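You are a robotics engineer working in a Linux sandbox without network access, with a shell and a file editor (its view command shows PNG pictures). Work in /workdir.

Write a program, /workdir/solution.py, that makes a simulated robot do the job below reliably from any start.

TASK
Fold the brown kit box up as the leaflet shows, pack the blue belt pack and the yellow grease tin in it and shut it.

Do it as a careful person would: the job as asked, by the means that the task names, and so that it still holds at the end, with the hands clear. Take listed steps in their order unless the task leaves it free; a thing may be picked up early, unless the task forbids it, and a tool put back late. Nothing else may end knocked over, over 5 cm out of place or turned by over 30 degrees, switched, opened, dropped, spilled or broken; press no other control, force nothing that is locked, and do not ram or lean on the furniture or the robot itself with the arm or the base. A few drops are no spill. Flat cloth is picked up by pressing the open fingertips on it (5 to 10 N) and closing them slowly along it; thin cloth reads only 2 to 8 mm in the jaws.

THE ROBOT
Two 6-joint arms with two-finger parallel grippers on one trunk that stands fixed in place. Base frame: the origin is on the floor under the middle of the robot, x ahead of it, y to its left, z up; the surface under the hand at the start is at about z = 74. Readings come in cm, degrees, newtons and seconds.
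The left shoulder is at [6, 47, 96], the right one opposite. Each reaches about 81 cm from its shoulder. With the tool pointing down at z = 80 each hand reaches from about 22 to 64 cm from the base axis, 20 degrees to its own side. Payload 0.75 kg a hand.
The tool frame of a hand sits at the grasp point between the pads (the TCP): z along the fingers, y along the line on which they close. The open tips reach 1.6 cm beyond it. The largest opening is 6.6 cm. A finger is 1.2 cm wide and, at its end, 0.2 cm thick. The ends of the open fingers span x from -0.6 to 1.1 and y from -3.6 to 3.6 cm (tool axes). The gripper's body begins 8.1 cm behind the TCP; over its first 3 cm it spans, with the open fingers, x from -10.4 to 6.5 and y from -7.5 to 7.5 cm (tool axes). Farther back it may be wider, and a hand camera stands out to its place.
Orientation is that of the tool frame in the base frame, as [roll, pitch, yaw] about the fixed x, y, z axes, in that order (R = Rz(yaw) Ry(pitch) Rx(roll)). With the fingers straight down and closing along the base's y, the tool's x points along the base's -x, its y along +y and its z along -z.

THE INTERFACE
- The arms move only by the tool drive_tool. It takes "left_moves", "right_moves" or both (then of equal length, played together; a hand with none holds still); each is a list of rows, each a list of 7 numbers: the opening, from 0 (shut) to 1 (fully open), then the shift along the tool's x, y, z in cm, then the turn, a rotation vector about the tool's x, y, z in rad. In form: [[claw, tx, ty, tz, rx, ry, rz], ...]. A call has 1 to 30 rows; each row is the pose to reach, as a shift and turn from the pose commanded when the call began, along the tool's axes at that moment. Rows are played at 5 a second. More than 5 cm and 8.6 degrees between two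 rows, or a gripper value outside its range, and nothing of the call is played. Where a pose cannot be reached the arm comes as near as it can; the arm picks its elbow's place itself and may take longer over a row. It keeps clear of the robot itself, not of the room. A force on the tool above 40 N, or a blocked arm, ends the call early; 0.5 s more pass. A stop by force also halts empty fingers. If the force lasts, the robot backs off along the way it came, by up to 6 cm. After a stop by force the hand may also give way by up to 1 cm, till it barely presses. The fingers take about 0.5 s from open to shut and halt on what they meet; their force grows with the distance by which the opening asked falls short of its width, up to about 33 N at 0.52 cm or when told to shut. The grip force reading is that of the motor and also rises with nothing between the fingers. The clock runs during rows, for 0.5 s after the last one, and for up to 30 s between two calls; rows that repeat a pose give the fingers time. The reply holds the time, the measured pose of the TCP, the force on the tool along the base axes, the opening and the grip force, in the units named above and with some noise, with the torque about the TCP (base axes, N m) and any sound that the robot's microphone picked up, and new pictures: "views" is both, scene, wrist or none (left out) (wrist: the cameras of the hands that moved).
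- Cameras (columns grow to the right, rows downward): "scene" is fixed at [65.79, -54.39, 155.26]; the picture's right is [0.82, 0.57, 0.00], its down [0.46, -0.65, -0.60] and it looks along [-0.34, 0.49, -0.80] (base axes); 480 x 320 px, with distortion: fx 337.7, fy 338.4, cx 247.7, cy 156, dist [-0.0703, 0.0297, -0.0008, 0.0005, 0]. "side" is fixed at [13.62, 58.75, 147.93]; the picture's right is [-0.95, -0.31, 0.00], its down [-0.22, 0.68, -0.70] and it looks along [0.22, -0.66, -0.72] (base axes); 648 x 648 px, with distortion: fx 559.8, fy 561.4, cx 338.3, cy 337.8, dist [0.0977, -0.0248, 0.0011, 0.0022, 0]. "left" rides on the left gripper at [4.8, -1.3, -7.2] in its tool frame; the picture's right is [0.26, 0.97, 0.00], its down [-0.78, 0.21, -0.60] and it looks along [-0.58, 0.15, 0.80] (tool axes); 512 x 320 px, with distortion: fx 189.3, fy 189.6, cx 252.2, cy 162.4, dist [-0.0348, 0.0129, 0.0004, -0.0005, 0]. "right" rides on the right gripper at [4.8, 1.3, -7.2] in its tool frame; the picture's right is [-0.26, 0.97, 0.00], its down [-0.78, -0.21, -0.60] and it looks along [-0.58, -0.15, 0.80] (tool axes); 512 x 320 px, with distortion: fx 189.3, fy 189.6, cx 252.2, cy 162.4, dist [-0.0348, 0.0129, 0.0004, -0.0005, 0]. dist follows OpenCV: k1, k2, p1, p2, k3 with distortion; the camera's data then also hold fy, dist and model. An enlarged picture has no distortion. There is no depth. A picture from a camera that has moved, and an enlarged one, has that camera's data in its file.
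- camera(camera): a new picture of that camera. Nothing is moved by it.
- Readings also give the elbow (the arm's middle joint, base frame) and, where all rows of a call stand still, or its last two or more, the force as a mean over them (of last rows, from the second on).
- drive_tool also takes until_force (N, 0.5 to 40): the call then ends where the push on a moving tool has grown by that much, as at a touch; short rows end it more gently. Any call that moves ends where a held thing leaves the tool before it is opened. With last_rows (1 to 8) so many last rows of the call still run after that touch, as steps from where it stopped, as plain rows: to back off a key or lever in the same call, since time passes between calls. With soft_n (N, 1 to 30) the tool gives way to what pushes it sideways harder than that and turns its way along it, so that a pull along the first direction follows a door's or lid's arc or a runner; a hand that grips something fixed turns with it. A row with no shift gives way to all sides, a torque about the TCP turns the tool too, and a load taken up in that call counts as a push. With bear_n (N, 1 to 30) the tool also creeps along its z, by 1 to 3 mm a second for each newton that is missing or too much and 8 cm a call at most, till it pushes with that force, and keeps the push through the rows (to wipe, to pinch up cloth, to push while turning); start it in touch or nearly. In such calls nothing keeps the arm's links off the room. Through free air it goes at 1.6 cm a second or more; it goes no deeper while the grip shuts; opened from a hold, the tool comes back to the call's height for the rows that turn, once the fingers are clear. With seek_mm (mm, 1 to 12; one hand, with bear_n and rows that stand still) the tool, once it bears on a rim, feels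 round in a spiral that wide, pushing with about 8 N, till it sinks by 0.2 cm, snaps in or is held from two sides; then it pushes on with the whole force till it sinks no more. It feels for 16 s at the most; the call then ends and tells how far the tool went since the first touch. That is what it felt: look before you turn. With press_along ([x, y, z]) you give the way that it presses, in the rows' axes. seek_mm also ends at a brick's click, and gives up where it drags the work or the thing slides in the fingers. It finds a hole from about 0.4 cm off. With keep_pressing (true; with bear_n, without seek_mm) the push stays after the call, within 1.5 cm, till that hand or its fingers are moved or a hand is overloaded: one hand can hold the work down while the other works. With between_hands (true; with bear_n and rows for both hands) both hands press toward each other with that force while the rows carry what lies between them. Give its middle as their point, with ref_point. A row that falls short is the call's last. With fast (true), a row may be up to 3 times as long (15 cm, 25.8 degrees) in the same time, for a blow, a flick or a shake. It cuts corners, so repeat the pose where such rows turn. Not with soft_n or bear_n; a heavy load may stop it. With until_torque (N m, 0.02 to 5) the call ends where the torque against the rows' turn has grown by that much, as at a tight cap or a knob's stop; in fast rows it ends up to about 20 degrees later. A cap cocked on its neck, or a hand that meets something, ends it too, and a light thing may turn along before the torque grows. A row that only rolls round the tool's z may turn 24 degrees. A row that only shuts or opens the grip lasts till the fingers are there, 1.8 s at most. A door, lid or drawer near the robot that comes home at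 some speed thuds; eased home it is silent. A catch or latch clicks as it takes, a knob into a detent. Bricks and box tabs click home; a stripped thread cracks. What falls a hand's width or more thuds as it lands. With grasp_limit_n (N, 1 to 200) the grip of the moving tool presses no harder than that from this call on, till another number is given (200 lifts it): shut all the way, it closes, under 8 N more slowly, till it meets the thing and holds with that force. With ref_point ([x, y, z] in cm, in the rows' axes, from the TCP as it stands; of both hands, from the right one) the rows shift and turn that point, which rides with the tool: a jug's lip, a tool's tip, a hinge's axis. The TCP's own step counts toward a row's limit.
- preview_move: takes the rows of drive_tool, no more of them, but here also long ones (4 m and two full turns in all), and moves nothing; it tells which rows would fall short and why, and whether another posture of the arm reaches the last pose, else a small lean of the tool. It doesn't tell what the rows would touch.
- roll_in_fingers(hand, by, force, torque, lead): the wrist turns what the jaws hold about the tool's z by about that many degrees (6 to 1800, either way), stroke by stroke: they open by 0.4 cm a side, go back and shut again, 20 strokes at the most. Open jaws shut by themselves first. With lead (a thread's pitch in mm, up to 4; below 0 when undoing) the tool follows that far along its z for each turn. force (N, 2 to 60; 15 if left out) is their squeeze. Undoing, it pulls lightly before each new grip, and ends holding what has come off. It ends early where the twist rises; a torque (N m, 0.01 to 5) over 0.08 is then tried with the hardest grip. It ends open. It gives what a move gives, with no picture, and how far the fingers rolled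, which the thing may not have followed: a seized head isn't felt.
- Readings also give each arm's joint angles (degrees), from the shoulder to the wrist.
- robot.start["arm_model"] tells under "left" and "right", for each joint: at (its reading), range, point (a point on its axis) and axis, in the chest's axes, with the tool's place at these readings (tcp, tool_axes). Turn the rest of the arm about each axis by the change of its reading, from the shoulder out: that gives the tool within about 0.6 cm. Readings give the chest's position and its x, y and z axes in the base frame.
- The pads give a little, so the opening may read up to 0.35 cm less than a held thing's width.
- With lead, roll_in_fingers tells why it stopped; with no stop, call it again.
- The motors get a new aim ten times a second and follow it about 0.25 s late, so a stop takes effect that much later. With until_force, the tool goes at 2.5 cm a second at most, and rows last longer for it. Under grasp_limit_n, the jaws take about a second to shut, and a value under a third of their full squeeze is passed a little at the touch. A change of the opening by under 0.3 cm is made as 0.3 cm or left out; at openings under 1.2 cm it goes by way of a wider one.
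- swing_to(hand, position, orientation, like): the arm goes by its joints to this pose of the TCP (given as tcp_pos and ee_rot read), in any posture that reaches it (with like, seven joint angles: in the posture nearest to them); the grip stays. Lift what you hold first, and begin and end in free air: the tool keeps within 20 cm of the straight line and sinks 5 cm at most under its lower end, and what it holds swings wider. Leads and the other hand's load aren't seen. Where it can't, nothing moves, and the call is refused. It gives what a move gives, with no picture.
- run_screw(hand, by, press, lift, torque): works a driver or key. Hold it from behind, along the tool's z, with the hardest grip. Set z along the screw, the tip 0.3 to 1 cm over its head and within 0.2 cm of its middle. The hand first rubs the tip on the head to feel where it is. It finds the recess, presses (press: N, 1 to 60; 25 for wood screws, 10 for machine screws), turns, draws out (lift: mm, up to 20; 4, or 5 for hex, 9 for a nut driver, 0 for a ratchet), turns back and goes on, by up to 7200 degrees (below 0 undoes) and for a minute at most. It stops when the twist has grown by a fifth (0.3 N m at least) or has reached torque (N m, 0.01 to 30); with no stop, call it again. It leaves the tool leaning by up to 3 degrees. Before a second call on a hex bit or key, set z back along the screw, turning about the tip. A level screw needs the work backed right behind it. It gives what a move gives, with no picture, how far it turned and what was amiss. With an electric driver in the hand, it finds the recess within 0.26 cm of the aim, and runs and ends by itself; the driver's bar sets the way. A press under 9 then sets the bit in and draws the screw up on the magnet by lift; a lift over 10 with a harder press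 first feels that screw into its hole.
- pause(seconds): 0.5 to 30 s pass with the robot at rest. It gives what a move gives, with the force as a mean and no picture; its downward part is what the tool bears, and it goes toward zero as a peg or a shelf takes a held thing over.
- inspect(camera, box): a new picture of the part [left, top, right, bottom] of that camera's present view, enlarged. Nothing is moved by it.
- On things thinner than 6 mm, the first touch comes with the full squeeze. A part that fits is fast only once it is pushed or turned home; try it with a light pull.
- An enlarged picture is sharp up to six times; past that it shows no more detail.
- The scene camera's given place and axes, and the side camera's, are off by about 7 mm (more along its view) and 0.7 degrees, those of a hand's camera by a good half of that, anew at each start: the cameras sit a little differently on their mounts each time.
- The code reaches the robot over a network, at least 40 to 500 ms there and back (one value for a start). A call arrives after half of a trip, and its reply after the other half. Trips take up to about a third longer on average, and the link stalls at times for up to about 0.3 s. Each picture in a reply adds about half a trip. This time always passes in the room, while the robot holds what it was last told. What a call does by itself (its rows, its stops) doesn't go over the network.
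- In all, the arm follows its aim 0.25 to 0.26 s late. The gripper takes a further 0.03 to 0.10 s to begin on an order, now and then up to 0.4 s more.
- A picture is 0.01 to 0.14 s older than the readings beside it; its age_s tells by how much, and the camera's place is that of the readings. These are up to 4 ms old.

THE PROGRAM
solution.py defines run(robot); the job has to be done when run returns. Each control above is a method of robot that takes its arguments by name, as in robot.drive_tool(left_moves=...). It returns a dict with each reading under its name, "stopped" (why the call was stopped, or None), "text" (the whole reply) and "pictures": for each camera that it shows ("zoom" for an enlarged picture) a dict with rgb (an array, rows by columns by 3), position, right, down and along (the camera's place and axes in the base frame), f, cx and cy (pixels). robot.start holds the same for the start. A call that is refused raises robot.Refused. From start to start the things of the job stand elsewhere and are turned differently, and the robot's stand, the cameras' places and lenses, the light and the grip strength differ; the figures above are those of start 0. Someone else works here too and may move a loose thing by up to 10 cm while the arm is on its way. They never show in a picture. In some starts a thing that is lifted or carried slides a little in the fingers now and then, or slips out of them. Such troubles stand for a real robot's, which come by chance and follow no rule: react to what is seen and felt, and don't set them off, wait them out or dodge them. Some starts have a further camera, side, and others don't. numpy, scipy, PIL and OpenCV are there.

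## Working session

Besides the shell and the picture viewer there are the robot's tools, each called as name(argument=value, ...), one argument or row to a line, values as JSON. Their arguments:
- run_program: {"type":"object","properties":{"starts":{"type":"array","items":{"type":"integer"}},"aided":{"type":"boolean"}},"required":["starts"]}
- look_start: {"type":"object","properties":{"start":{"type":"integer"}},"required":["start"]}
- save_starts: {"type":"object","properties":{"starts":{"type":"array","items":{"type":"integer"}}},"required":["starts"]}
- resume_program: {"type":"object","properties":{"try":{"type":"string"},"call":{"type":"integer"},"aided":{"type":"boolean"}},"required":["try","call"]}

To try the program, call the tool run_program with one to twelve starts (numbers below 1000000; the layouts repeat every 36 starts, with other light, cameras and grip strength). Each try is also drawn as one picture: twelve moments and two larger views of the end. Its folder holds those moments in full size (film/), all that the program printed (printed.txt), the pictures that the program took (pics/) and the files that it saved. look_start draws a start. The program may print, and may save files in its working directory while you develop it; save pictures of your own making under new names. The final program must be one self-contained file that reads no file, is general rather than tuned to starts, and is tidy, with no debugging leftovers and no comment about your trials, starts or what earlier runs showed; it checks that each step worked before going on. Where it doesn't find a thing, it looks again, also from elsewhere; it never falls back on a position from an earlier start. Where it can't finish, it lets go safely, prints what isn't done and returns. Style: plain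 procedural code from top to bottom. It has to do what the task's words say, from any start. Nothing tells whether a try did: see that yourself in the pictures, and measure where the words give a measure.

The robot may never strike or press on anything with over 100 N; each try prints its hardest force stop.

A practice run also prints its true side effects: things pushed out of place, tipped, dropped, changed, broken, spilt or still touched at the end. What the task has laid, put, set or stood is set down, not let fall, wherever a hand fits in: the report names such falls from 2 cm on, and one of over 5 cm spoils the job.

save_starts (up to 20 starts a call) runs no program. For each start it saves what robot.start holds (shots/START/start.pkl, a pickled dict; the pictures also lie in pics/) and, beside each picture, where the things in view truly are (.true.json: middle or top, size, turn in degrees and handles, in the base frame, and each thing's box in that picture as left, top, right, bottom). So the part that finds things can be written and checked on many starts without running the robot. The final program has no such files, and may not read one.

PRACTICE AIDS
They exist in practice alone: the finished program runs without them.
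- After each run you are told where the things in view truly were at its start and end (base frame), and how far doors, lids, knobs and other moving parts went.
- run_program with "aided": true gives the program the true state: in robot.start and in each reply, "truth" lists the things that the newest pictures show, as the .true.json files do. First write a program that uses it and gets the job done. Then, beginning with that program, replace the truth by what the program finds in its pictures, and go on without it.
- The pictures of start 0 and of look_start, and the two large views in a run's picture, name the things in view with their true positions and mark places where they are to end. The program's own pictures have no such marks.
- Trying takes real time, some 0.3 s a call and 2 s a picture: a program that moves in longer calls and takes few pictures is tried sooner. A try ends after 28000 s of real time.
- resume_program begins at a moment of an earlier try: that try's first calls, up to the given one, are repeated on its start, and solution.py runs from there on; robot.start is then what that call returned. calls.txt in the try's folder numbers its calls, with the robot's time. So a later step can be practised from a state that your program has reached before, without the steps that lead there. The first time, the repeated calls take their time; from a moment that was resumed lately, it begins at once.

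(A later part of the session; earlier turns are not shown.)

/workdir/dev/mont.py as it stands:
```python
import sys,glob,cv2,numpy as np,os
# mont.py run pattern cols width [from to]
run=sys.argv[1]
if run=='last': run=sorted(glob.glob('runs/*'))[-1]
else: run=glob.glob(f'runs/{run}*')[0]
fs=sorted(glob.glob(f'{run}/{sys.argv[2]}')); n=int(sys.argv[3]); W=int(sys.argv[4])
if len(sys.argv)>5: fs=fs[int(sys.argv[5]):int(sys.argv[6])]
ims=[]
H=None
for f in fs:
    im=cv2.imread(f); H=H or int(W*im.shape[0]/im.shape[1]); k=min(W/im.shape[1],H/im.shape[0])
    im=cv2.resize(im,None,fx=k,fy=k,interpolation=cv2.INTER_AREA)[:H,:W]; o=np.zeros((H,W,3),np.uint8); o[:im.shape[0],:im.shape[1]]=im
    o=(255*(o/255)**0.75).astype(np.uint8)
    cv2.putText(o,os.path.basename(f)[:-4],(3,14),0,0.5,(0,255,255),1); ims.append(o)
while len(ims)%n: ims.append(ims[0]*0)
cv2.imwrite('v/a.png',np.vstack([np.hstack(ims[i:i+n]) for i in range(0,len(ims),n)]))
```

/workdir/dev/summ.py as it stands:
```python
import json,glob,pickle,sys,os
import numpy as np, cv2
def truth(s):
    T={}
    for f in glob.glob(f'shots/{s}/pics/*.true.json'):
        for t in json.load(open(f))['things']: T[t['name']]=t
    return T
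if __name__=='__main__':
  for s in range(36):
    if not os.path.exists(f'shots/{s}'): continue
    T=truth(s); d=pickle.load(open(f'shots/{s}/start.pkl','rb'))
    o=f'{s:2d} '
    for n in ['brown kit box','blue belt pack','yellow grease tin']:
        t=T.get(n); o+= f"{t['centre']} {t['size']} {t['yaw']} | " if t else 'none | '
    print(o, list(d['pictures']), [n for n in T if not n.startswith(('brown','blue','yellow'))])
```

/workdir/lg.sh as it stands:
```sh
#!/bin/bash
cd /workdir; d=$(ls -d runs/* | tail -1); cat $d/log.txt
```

```bash
cd /workdir && ./lg.sh | grep -v "prise \|plan\|^lift" | sed 's/LS=8. RS=8. LF=.. RF=.. LB=.. RB=.. FW=.. WT=.. IW=..//' | cut -c1-200; python3 dev/mont.py last 'pics/*zoom.png' 3 500
```

```text
[42.3  -6.1   0.11]
  T prised [42.3, -6.1, 74.2] 6.0 0 LS=89 RS=89 LF=90? RF=90 LB=84 RB=84 FW=90? WT=90 IW=90 LW=89 RW=93 FL=26
    wait 0.04 4.5  LW=89 RW=93 FL=130
    wait 0.01 4.5  LW=89 RW=93 FL=130
    wait -0.01 4.5  LW=89 RW=93 FL=131
    wait -0.02 4.4  LW=89 RW=93 FL=131
  0 want [ 5.   25.37  6.42] off [0.16 0.09 0.01] w 6.59 []  LW=89 RW=93 FL=75
  T done [42.3, -6.1, 74.2] 6.0 0 LS=89 RS=89 LF=90? RF=90 LB=84 RB=84 FW=90? WT=90 IW=90 LW=89 RW=93 FL=75
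MARK 589.5
=90 BW=20 LW=89 RW=93 FL=75
=90 BW=20 LW=89 RW=93 FL=75
[ 0.   25.2   1.03] =90 BW=20 LW=89 RW=93 FL=75
0 [ 0.09 -0.08  0.31]  BW=25 LW=89 RW=93 FL=75 [42.3, -6.1, 74.1] 0 []
1 [0.06 0.04 0.27]  BW=32 LID=2 LW=89 RW=93 FL=75 [42.3, -6.0, 74.1] 0 []
2 [0.04 0.   0.31]  BW=44 LID=5 LW=89 RW=93 FL=75 [42.3, -6.0, 74.1] 0 []
3 [0.01 0.04 0.17]  BW=55 LID=8 LW=89 RW=93 FL=75 [42.3, -6.0, 74.1] 0 []
4 [ 0.04  0.14 -0.12]  BW=66 LID=8 LW=89 RW=93 FL=75 [42.3, -6.0, 74.2] 0 []
5 [ 0.08  0.12 -0.08]  BW=79 LID=8 LW=89 RW=93 FL=75 [42.3, -6.0, 74.1] 0 []
6 [ 0.09  0.03 -0.1 ]  BW=90 LID=11 LW=89 RW=93 FL=75 [42.3, -6.0, 74.1] 0 []
7 [ 0.1   0.13 -0.04]  BW=90 LID=23 LW=89 RW=93 FL=75 [42.3, -6.0, 74.1] 0 []
8 [ 0.1   0.17 -0.04]  BW=90 LID=35 LW=89 RW=93 FL=75 [42.3, -6.0, 74.1] 0 []
9 [ 0.11  0.06 -0.12]  BW=90 LID=48 LW=89 RW=93 FL=75 [42.3, -6.0, 74.1] 0 []
10 [ 0.15  0.07 -0.02]  BW=90 LID=56 LW=89 RW=93 FL=75 [42.3, -6.0, 74.1] 0 []
11 [0.22 0.08 0.25]  BW=90 LID=60 LW=89 RW=93 FL=77 [42.3, -6.0, 74.2] 0 []
MARK 642.1
guide  BW=90 LID=61 LW=89 RW=93 FL=110 [42.3, -6.2, 74.1]
66  BW=90 LID=68 LW=89 RW=93 FL=104 [42.2, -5.8, 74.1] []
70  BW=90 LID=71 LW=89 RW=93 FL=103 [42.2, -5.8, 74.1] []
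74  BW=90 LID=75 LW=89 RW=93 FL=100 [42.2, -5.8, 74.1] []
78  BW=90 LID=79 LW=89 RW=93 FL=97 [42.2, -5.8, 74.1] []
2  BW=90 LID=90 LW=89 RW=93 FL=90 [ 0.16 -3.1   5.8 ] []
4  BW=90 LID=92 LW=89 RW=93 FL=88 [ 0.11 -3.11  5.55] []
8 LS=90 RS=90 LF=90 RF=90 LB=90 RB=90 FW=90 WT=90 IW=90 BW=90 LID=93 LW=89 RW=93 FL=88 [ 0.06 -3.12  5.38] []
14 LS=90 RS=90 LF=90 RF=90 LB=90 RB=90 FW=90 WT=90 IW=90 BW=90 LID=92 LW=89 RW=93 FL=88 [ 0.05 -3.15  5.35] []
14 LS=90 RS=90 LF=90 RF=90 LB=90 RB=90 FW=90 WT=90 IW=90 BW=90 LID=93 LW=89 RW=93 FL=88 []
  T end [42.2, -5.8, 74.1] 6.0 0 LS=90 RS=90? LF=90? RF=90 LB=90 RB=90 FW=90 WT=90 IW=90 BW=90 LID=93 LW=89 RW=93 FL=88
  T end [42.2, -5.8, 74.1] 6.0 0 LS=90 RS=90? LF=90? RF=90 LB=90 RB=90 FW=90 WT=90 IW=90 BW=90 LID=93 LW=89 RW=93 FL=88
```

View /workdir/v/a.png

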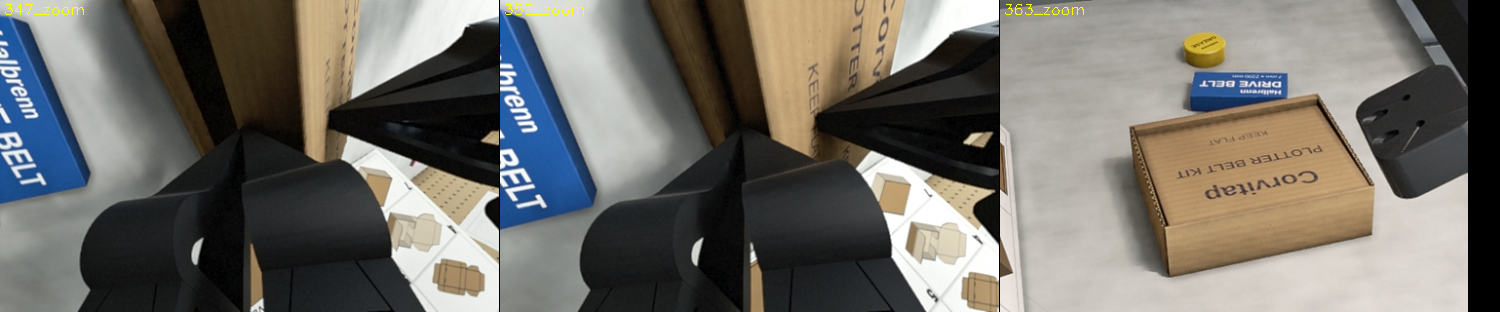

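```bash
cd /workdir && cat dev/ortho.py; python3 dev/summ.py; python3 dev/ortho.py; python3 -c "
import cv2; print(cv2.imread('v/a.png').shape)"
```

```text
import sys,pickle; sys.path.insert(0,'dev')
from lib0 import *
from summ import truth
def ortho(c,z,x0=0,x1=95,y0=-60,y1=60,k=3):
    X,Y=np.meshgrid(np.arange(x1,x0,-1/k),np.arange(y1,y0,-1/k),indexing='ij')
    P=np.stack([X,Y,np.full_like(X,z)],-1).reshape(-1,3)
    d=(P-c['position']); ok=(d@c['along'])/np.linalg.norm(d,axis=1)>0.45
    u=project(c,P); u[~ok]=-10; u=u.reshape(*X.shape,2).astype(np.float32)
    return cv2.remap(c['rgb'],u[...,0],u[...,1],cv2.INTER_LINEAR)
if __name__=='__main__':
    ims=[]
    for s in range(36):
        d=pickle.load(open(f'shots/{s}/start.pkl','rb'))
        a=ortho(d['pictures']['scene'],74.2,k=2.6); b=ortho(d['pictures']['side'],74.2,k=2.6)
        m=(cv2.blur(a.sum(2).astype(np.float32),(5,5))>cv2.blur(b.sum(2).astype(np.float32),(5,5)))[...,None]
        im=np.where(m,a,b)[...,::-1].copy()
        for x in (20,40,60): cv2.line(im,(0,int((95-x)*2.6)),(999,int((95-x)*2.6)),(0,255,0),1)
        cv2.line(im,(156,0),(156,999),(0,255,0),1)
        cv2.putText(im,str(s),(5,20),0,0.7,(0,0,255),2); ims.append(im)
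        T=truth(s)
        for n in ('leaflet','calculator'):
            if n in T: print(s,T[n])
    cv2.imwrite('v/a.png',np.vstack([np.hstack(ims[i:i+6]) for i in range(0,36,6)]))
 0 [44.4, 8.2, 74.1] [18.3, 15.3, 0.3] 176.0 | [38.4, -34.8, 75.0] [10.0, 4.8, 2.0] -54.0 | [24.2, -13.8, 75.0] [4.7, 4.7, 2.0] -62.0 |  ['scene', 'right', 'left', 'side'] []
 1 [39.8, 12.0, 74.1] [18.3, 15.3, 0.3] 7.0 | [23.9, -25.6, 75.0] [10.0, 4.8, 2.0] 13.0 | [43.2, -13.0, 75.0] [4.7, 4.7, 2.0] -49.0 |  ['scene', 'right', 'left', 'side'] []
 2 [26.0, 0.8, 74.1] [18.3, 15.3, 0.3] 20.0 | [38.1, -39.3, 75.0] [10.0, 4.8, 2.0] -76.0 | [33.4, -27.2, 75.0] [4.7, 4.7, 2.0] 11.0 |  ['scene', 'right', 'left', 'side'] ['calculator']
 3 [39.1, 1.7, 74.1] [18.3, 15.3, 0.3] 22.0 | [39.9, -28.1, 75.0] [10.0, 4.8, 2.0] -62.0 | [59.2, -22.9, 75.0] [4.7, 4.7, 2.0] 170.0 |  ['scene', 'right', 'left', 'side'] []
 4 [36.3, 4.1, 74.1] [18.3, 15.3, 0.3] -33.0 | [29.4, -39.8, 75.0] [10.0, 4.8, 2.0] -84.0 | [50.6, -37.5, 75.0] [4.7, 4.7, 2.0] -98.0 |  ['scene', 'right', 'left', 'side'] []
 5 [32.2, -1.6, 74.1] [18.3, 15.3, 0.3] -26.0 | [29.7, -28.6, 75.0] [10.0, 4.8, 2.0] 138.0 | [43.1, -32.1, 75.0] [4.7, 4.7, 2.0] 33.0 |  ['scene', 'right', 'left', 'side'] []
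 6 [39.1, 18.6, 74.1] [18.3, 15.3, 0.3] 6.0 | [31.9, -28.1, 75.0] [10.0, 4.8, 2.0] 122.0 | [45.1, -15.0, 75.0] [4.7, 4.7, 2.0] 48.0 |  ['scene', 'right', 'left', 'side'] []
 7 [35.5, 13.8, 74.1] [18.3, 15.3, 0.3] -154.0 | [31.6, -36.7, 75.0] [10.0, 4.8, 2.0] -64.0 | [40.2, -25.7, 75.0] [4.7, 4.7, 2.0] -74.0 |  ['scene', 'right', 'left', 'side'] []
 8 [42.3, 4.6, 74.1] [18.3, 15.3, 0.3] 9.0 | [31.3, -27.8, 75.0] [10.0, 4.8, 2.0] -57.0 | [44.2, -32.5, 75.0] [4.7, 4.7, 2.0] -87.0 |  ['scene', 'right', 'left', 'side'] []
 9 [35.9, 12.3, 74.1] [18.3, 15.3, 0.3] 47.0 | [51.9, -17.9, 75.0] [10.0, 4.8, 2.0] 48.0 | [59.2, -9.0, 75.0] [4.7, 4.7, 2.0] 153.0 |  ['scene', 'right', 'left', 'side'] []
10 [38.6, 17.4, 74.1] [18.3, 15.3, 0.3] -6.0 | [40.3, -25.4, 75.0] [10.0, 4.8, 2.0] -156.0 | [37.3, -9.1, 75.0] [4.7, 4.7, 2.0] 170.0 |  ['scene', 'right', 'left', 'side'] []
11 [28.1, 11.2, 74.1] [18.3, 15.3, 0.3] 14.0 | [51.6, -0.9, 75.0] [10.0, 4.8, 2.0] -88.0 | [54.1, 21.7, 75.0] [4.7, 4.7, 2.0] -114.0 |  ['scene', 'right', 'left', 'side'] ['leaflet']
12 [33.9, 6.6, 74.1] [18.3, 15.3, 0.3] -30.0 | [44.7, -22.5, 75.0] [10.0, 4.8, 2.0] -167.0 | [23.1, -31.5, 75.0] [4.7, 4.7, 2.0] 97.0 |  ['scene', 'right', 'left', 'side'] []
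13 [34.2, 7.4, 74.1] [18.3, 15.3, 0.3] 34.0 | [26.3, -26.6, 75.0] [10.0, 4.8, 2.0] -145.0 | [45.3, -15.8, 75.0] [4.7, 4.7, 2.0] -74.0 |  ['scene', 'right', 'left', 'side'] []
14 [37.6, 9.8, 74.1] [18.3, 15.3, 0.3] -19.0 | [41.8, -18.4, 75.0] [10.0, 4.8, 2.0] 74.0 | [26.6, -21.6, 75.0] [4.7, 4.7, 2.0] 164.0 |  ['scene', 'right', 'left', 'side'] []
15 [43.2, 4.9, 74.1] [18.3, 15.3, 0.3] -3.0 | [52.7, -20.1, 75.0] [10.0, 4.8, 2.0] -176.0 | [50.7, -30.9, 75.0] [4.7, 4.7, 2.0] -117.0 |  ['scene', 'right', 'left', 'side'] []
16 [44.9, 4.2, 74.1] [18.3, 15.3, 0.3] -4.0 | [34.8, -30.3, 75.0] [10.0, 4.8, 2.0] -5.0 | [51.9, -39.9, 75.0] [4.7, 4.7, 2.0] -64.0 |  ['scene', 'right', 'left', 'side'] []
17 [32.6, 4.0, 74.1] [18.3, 15.3, 0.3] 17.0 | [42.5, -27.1, 75.0] [10.0, 4.8, 2.0] 36.0 | [25.8, -24.6, 75.0] [4.7, 4.7, 2.0] 34.0 |  ['scene', 'right', 'left', 'side'] ['calculator']
18 [33.6, 12.9, 74.1] [18.3, 15.3, 0.3] 31.0 | [56.6, -14.5, 75.0] [10.0, 4.8, 2.0] 172.0 | [58.0, 6.9, 75.0] [4.7, 4.7, 2.0] -154.0 |  ['scene', 'right', 'left', 'side'] ['leaflet']
19 [37.8, 4.9, 74.1] [18.3, 15.3, 0.3] -9.0 | [33.6, -28.1, 75.0] [10.0, 4.8, 2.0] 93.0 | [45.0, -22.9, 75.0] [4.7, 4.7, 2.0] -48.0 |  ['scene', 'right', 'left', 'side'] ['leaflet']
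20 [40.8, 4.3, 74.1] [18.3, 15.3, 0.3] -29.0 | [38.6, -22.1, 75.0] [10.0, 4.8, 2.0] -156.0 | [50.8, -35.7, 75.0] [4.7, 4.7, 2.0] 73.0 |  ['scene', 'right', 'left', 'side'] []
21 [44.0, -1.0, 74.1] [18.3, 15.3, 0.3] 17.0 | [26.8, -40.3, 75.0] [10.0, 4.8, 2.0] 162.0 | [37.9, -25.3, 75.0] [4.7, 4.7, 2.0] 99.0 |  ['scene', 'right', 'left', 'side'] []
22 [32.1, 0.4, 74.1] [18.3, 15.3, 0.3] -10.0 | [28.0, -29.4, 75.0] [10.0, 4.8, 2.0] 70.0 | [52.3, -18.4, 75.0] [4.7, 4.7, 2.0] 13.0 |  ['scene', 'right', 'left', 'side'] []
23 [36.5, 3.2, 74.1] [18.3, 15.3, 0.3] 11.0 | [40.3, -35.9, 75.0] [10.0, 4.8, 2.0] 58.0 | [55.9, -21.4, 75.0] [4.7, 4.7, 2.0] -32.0 |  ['scene', 'right', 'left', 'side'] []
24 [36.1, 1.1, 74.1] [18.3, 15.3, 0.3] -33.0 | [42.5, -27.4, 75.0] [10.0, 4.8, 2.0] -16.0 | [26.3, -27.2, 75.0] [4.7, 4.7, 2.0] -48.0 |  ['scene', 'right', 'left', 'side'] []
25 [39.1, 0.1, 74.1] [18.3, 15.3, 0.3] 5.0 | [40.2, -23.3, 75.0] [10.0, 4.8, 2.0] -13.0 | [42.7, -32.7, 75.0] [4.7, 4.7, 2.0] 32.0 |  ['scene', 'right', 'left', 'side'] []
26 [43.1, 9.0, 74.1] [18.3, 15.3, 0.3] -33.0 | [61.0, -28.3, 75.0] [10.0, 4.8, 2.0] -174.0 | [58.7, -8.8, 75.0] [4.7, 4.7, 2.0] 162.0 |  ['scene', 'right', 'left', 'side'] []
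27 [31.3, 17.6, 74.1] [18.3, 15.3, 0.3] 56.0 | [54.1, -18.8, 75.0] [10.0, 4.8, 2.0] -51.0 | [50.7, -5.8, 75.0] [4.7, 4.7, 2.0] -143.0 |  ['scene', 'right', 'left', 'side'] []
28 [39.4, 16.9, 74.1] [18.3, 15.3, 0.3] -175.0 | [39.7, -25.0, 75.0] [10.0, 4.8, 2.0] 94.0 | [47.9, -22.4, 75.0] [4.7, 4.7, 2.0] -57.0 |  ['scene', 'right', 'left', 'side'] []
29 [35.3, 11.1, 74.1] [18.3, 15.3, 0.3] 45.0 | [34.9, -20.7, 75.0] [10.0, 4.8, 2.0] -135.0 | [29.0, -33.2, 75.0] [4.7, 4.7, 2.0] 97.0 |  ['scene', 'right', 'left', 'side'] []
30 [43.8, 2.5, 74.1] [18.3, 15.3, 0.3] -1.0 | [48.7, -26.1, 75.0] [10.0, 4.8, 2.0] -175.0 | [23.3, -26.2, 75.0] [4.7, 4.7, 2.0] 32.0 |  ['scene', 'right', 'left', 'side'] []
31 [40.7, -1.3, 74.1] [18.3, 15.3, 0.3] -21.0 | [45.2, -30.8, 75.0] [10.0, 4.8, 2.0] 81.0 | [55.7, -16.7, 75.0] [4.7, 4.7, 2.0] 0.0 |  ['scene', 'right', 'left', 'side'] []
32 [34.8, 1.3, 74.1] [18.3, 15.3, 0.3] 15.0 | [35.4, -36.8, 75.0] [10.0, 4.8, 2.0] 112.0 | [40.2, -22.2, 75.0] [4.7, 4.7, 2.0] 121.0 |  ['scene', 'right', 'left', 'side'] []
33 [44.4, 13.8, 74.1] [18.3, 15.3, 0.3] 6.0 | [49.1, -22.9, 75.0] [10.0, 4.8, 2.0] 117.0 | [61.5, -8.6, 75.0] [4.7, 4.7, 2.0] -140.0 |  ['scene', 'right', 'left', 'side'] []
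34 [45.9, 2.6, 74.1] [18.3, 15.3, 0.3] 0.0 | [34.1, -30.1, 75.0] [10.0, 4.8, 2.0] -52.0 | [47.3, -26.0, 75.0] [4.7, 4.7, 2.0] 177.0 |  ['scene', 'right', 'left', 'side'] []
35 [40.9, 0.8, 74.1] [18.3, 15.3, 0.3] 10.0 | [34.5, -34.8, 75.0] [10.0, 4.8, 2.0] -49.0 | [22.1, -21.3, 75.0] [4.7, 4.7, 2.0] 154.0 |  ['scene', 'right', 'left', 'side'] []
2 {'name': 'calculator', 'centre': [70.1, -36.5, 75.0], 'size': [10.0, 14.5, 2.0], 'yaw': -81.0, 'tilt': 0, 'foot_top_z': [74.0, 76.0], 'box': [72, 176, 110, 201]}
11 {'name': 'leaflet', 'centre': [57.1, 42.6, 87.3], 'size': [42.0, 19.3, 26.5], 'yaw': -44.0, 'tilt': 0, 'foot_top_z': [74.0, 100.5], 'box': [185, 63, 507, 313]}
17 {'name': 'calculator', 'centre': [70.1, -36.5, 75.0], 'size': [10.0, 14.5, 2.0], 'yaw': -81.0, 'tilt': 0, 'foot_top_z': [74.0, 76.0], 'box': [-11, 176, 39, 204]}
18 {'name': 'leaflet', 'centre': [54.0, 32.9, 87.3], 'size': [42.0, 19.3, 26.5], 'yaw': -45.0, 'tilt': 0, 'foot_top_z': [74.0, 100.5], 'box': [171, 87, 447, 326]}
19 {'name': 'leaflet', 'centre': [65.6, 1.4, 87.3], 'size': [42.0, 19.3, 26.5], 'yaw': -99.0, 'tilt': 0, 'foot_top_z': [74.0, 100.5], 'box': [41, 102, 290, 327]}
(1488, 1872, 3)
```

View /workdir/v/a.png

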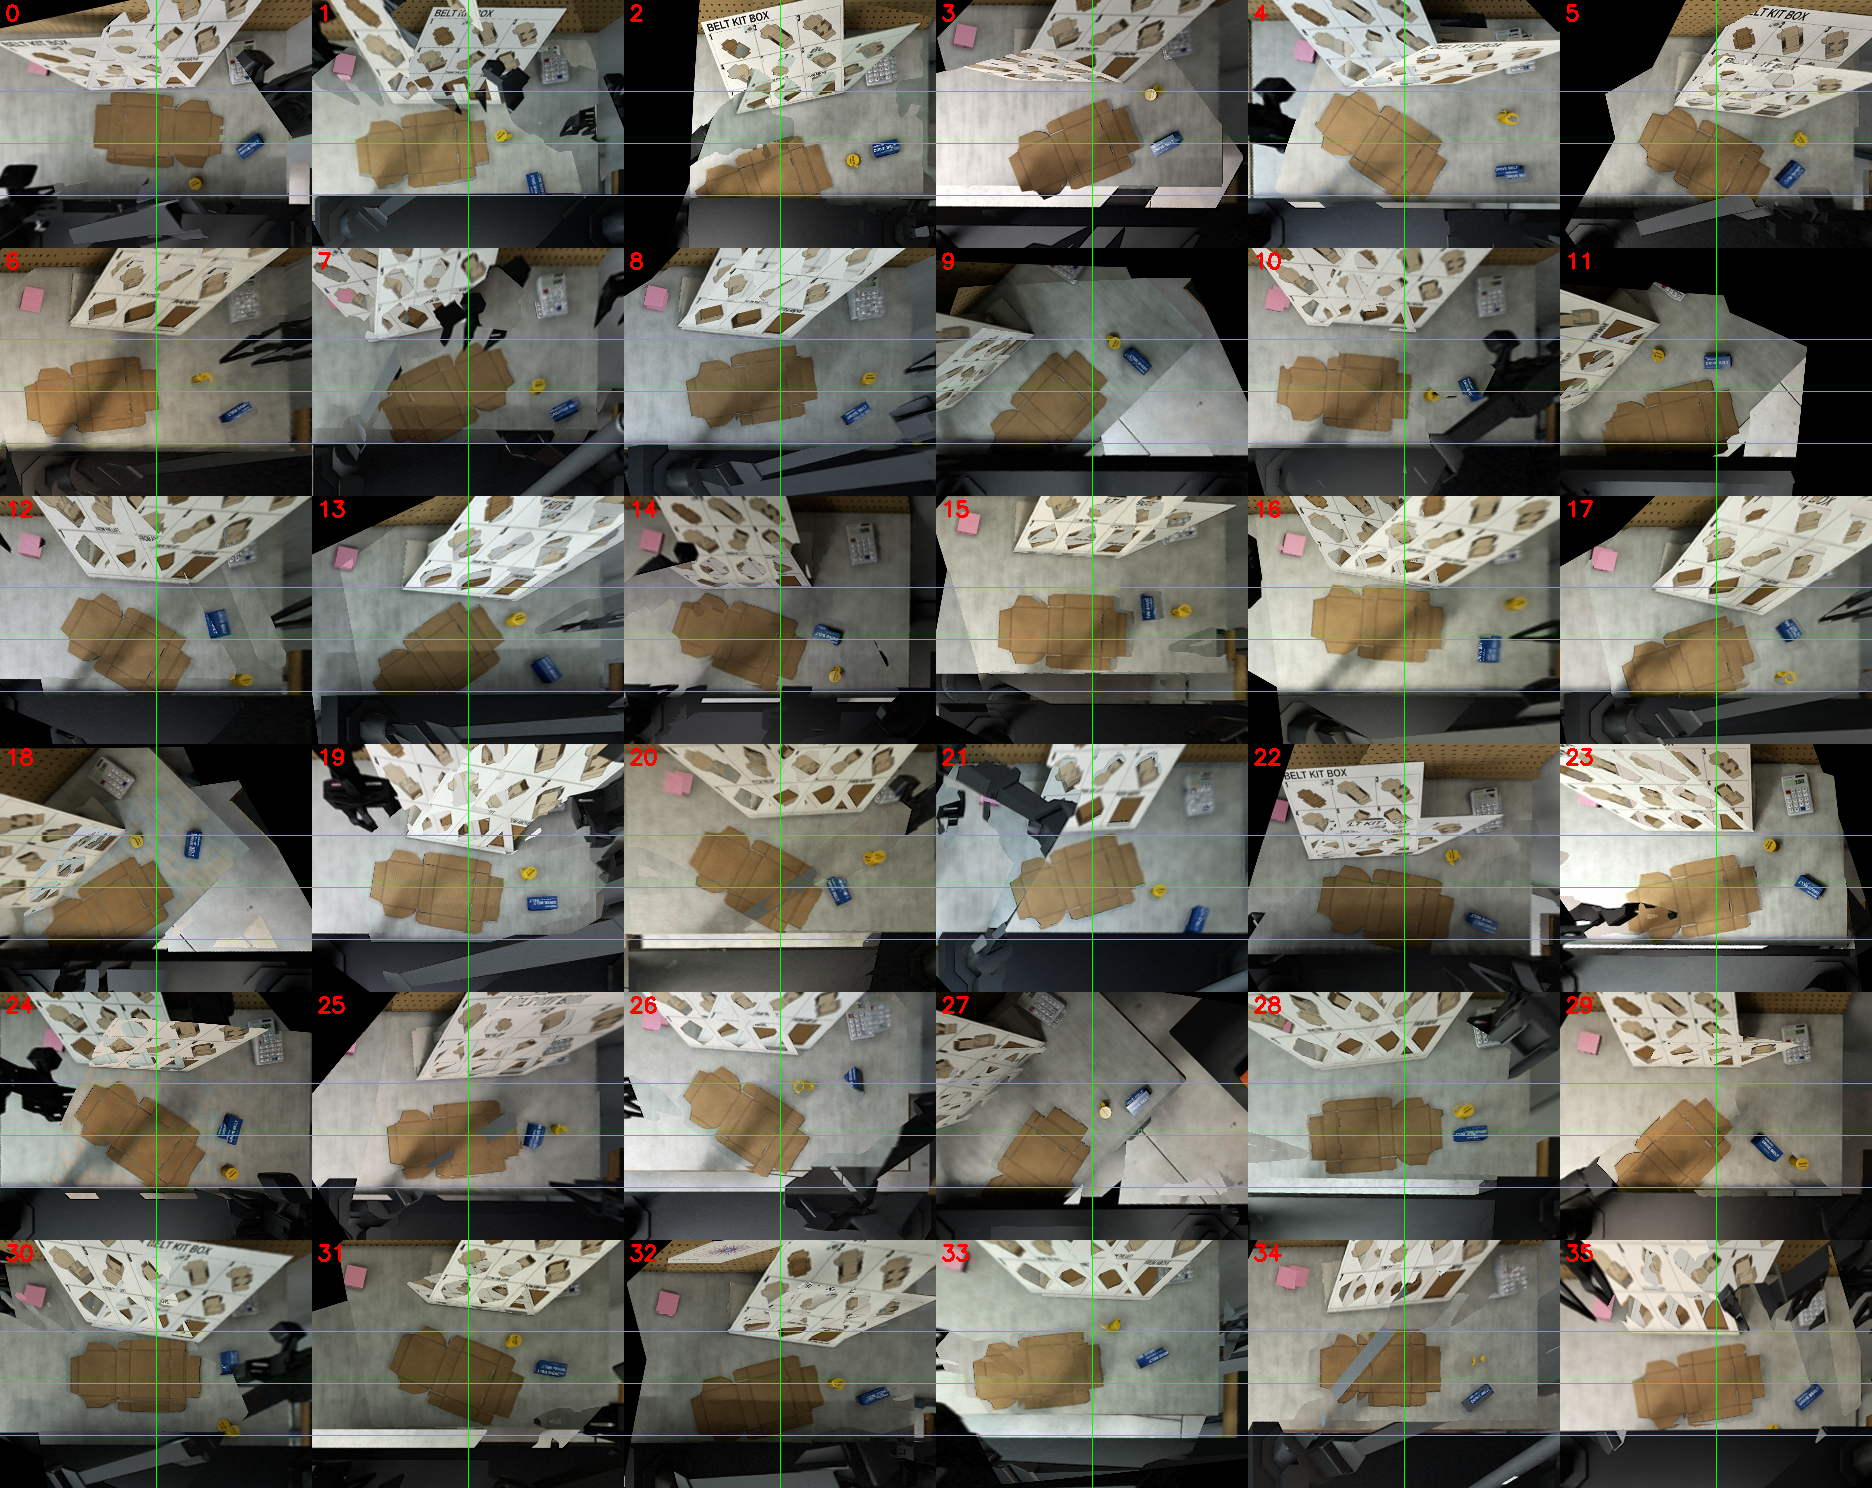

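```bash
cd /workdir && cat dev/t9.py; cat runs/009_start25/solution.py | tail -30; python3 - <<'EOF'
import pickle,cv2,numpy as np
d=pickle.load(open('shots/3/start.pkl','rb')); print(d.keys()); print({k:v for k,v in d['pictures']['left'].items() if k!='rgb'})
ims=[]
for s in (0,2,9,14,18,23):
    d=pickle.load(open(f'shots/{s}/start.pkl','rb'))
    ims.append(np.vstack([d['pictures'][h]['rgb'][...,::-1] for h in('left','right')]))
cv2.imwrite('v/a.png',np.vstack([np.hstack(ims[:3]),np.hstack(ims[3:])]))
EOF
```

```text
exec(open('dev/t8.py').read().split("if __name__")[0])
for out in pickle.load(open('v/cal.pkl','rb')):
 for h in HANDS:
  O=[o for o in out if o[0]==h]
  def res(y,raw=False):
        r=[]
        for _,q,dr,x,n,rs,H,cam,_ in O:
            p,R=forward(h,q); t=weight_torques(h,q); dq=y[:6]
            pt,Rt=forward(h,q+np.radians(dq)); Rm=turn(np.radians(y[9:12]))
            pp=pt+Rt@(cam+y[6:9]-Rm@cam); RR=Rt@Rm
            e=np.r_[x[:3]-(pp-p),x[3:]-np.degrees(rotvec_of(RR@R.T))]
            C=np.linalg.inv(H)*1.0+np.diag([.05]*3+[.15]*3)**2
            if raw:
                _,_,pts,ax=links(h,q); J=np.vstack([np.radians(np.cross(ax,p-pts)).T,ax.T])
                dj=np.linalg.solve(J.T@np.linalg.inv(C)@J+np.eye(6)/1.0,J.T@np.linalg.inv(C)@e)
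                print(n,'%.2f'%rs,e[:3],e[3:].round(1),'dj',dj.round(1),'G',t[3:],'dr',dr[3:].round().astype(int),np.degrees(q).round().astype(int))
            r.append(np.linalg.solve(np.linalg.cholesky(C),e))
        return np.r_[np.ravel(r),y[:6]/2,y[6:9]/0.3,y[9:12]/0.4]
  r=least_squares(res,np.zeros(12),loss='soft_l1'); print(h,r.x,'rms',r.fun.std())
  if len(O)==22: res(r.x,True)
def zoom(cam,P,rad):
    c=now.fixed[cam]; p,R=given_pose(c); u=project(c,(P-p)@R); w=c['f']*rad/np.linalg.norm(P-p)
    H,W=c['rgb'].shape[:2]; a=W/H
    return now.robot.inspect(camera=cam,box=[int(v) for v in (max(0,u[0]-w*a),max(0,u[1]-w),min(W,u[0]+w*a),min(H,u[1]+w))])
def begin(robot):
    now.robot=robot; now.reading=robot.start
    now.fixed={k:v for k,v in robot.start.get('pictures',{}).items() if k in('scene','side')}
    now.arm={h:SimpleNamespace(offset=np.zeros(6),bias=np.zeros(6),stick=STICK.copy(),grip=1.0) for h in HANDS}
    now.angles={n:0.0 for n in PANELS}
    for h in HANDS: take_over(h)
def run(robot):
    begin(robot); now.box=truebox(); rng=np.random.default_rng(3); data=[]
    home={h:inverse(h,vec(30,-38*SIGN[h],103),frame(-UP,vec(0,1,0))) for h in HANDS}
    play({h:glide(h,home[h],1) for h in HANDS})
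    for h in HANDS:
        s=SIGN[h]; i=0
        while i<22:
            p=world(rng.uniform(-8,10),rng.uniform(-8,12),rng.uniform(5,14))
            R=frame(leaning(rng.uniform(0,50),s*rng.uniform(0,150)),vec(0,1,0))@rot_z(rng.uniform(-1.8,1.8))
            q=inverse(h,p,R)
            if q is None or (q<Q_LOW+.1).any() or (q>Q_HIGH-.06).any() or q[4]<.35 or abs(q[3])>1.3 or p[0]-10*R[0,2]<29: continue
            i+=1
            q0=now.arm[h].q.copy()
            up=inverse(h,p+UP*2,R)
            path=glide(h,up,1); path+=line(h,[(p,R,1)],start=path[-1]) if i%2 else glide(h,q,1,start=path[-1])
            play({h:path},views='wrist'); show(i,h); learn_friction(h)
            data.append((h,read_joints(h),now.arm[h].drift.copy(),now.reading['pictures'][h]))
        log(np.degrees(now.arm[h].bias),np.degrees(now.arm[h].stick))
        play({h:glide(h,home[h],1)})
    pickle.dump((now.box,data),open('data.pkl','wb'))
dict_keys(['stopped', 'text', 'time', 'left_tcp_pos', 'left_ee_rot', 'left_force', 'left_ft_torque', 'left_gripper_width', 'left_grip_force', 'left_joint angles', 'left_elbow', 'right_tcp_pos', 'right_ee_rot', 'right_force', 'right_ft_torque', 'right_gripper_width', 'right_grip_force', 'right_joint angles', 'right_elbow', 'chest position', 'chest axes', 'pictures', 'arm_model'])
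{'position': array([ 23.57,   4.48, 113.12]), 'right': array([-0.2517,  0.9675,  0.022 ]), 'down': array([0.7835, 0.1904, 0.5915]), 'along': array([ 0.5682,  0.1661, -0.806 ]), 'f': 189.3, 'cx': 252.2, 'cy': 162.4, 'fy': 189.6, 'dist': array([-0.0348,  0.0129,  0.0004, -0.0005,  0.    ]), 'model': 'radial', 'age_s': 0.045}
```

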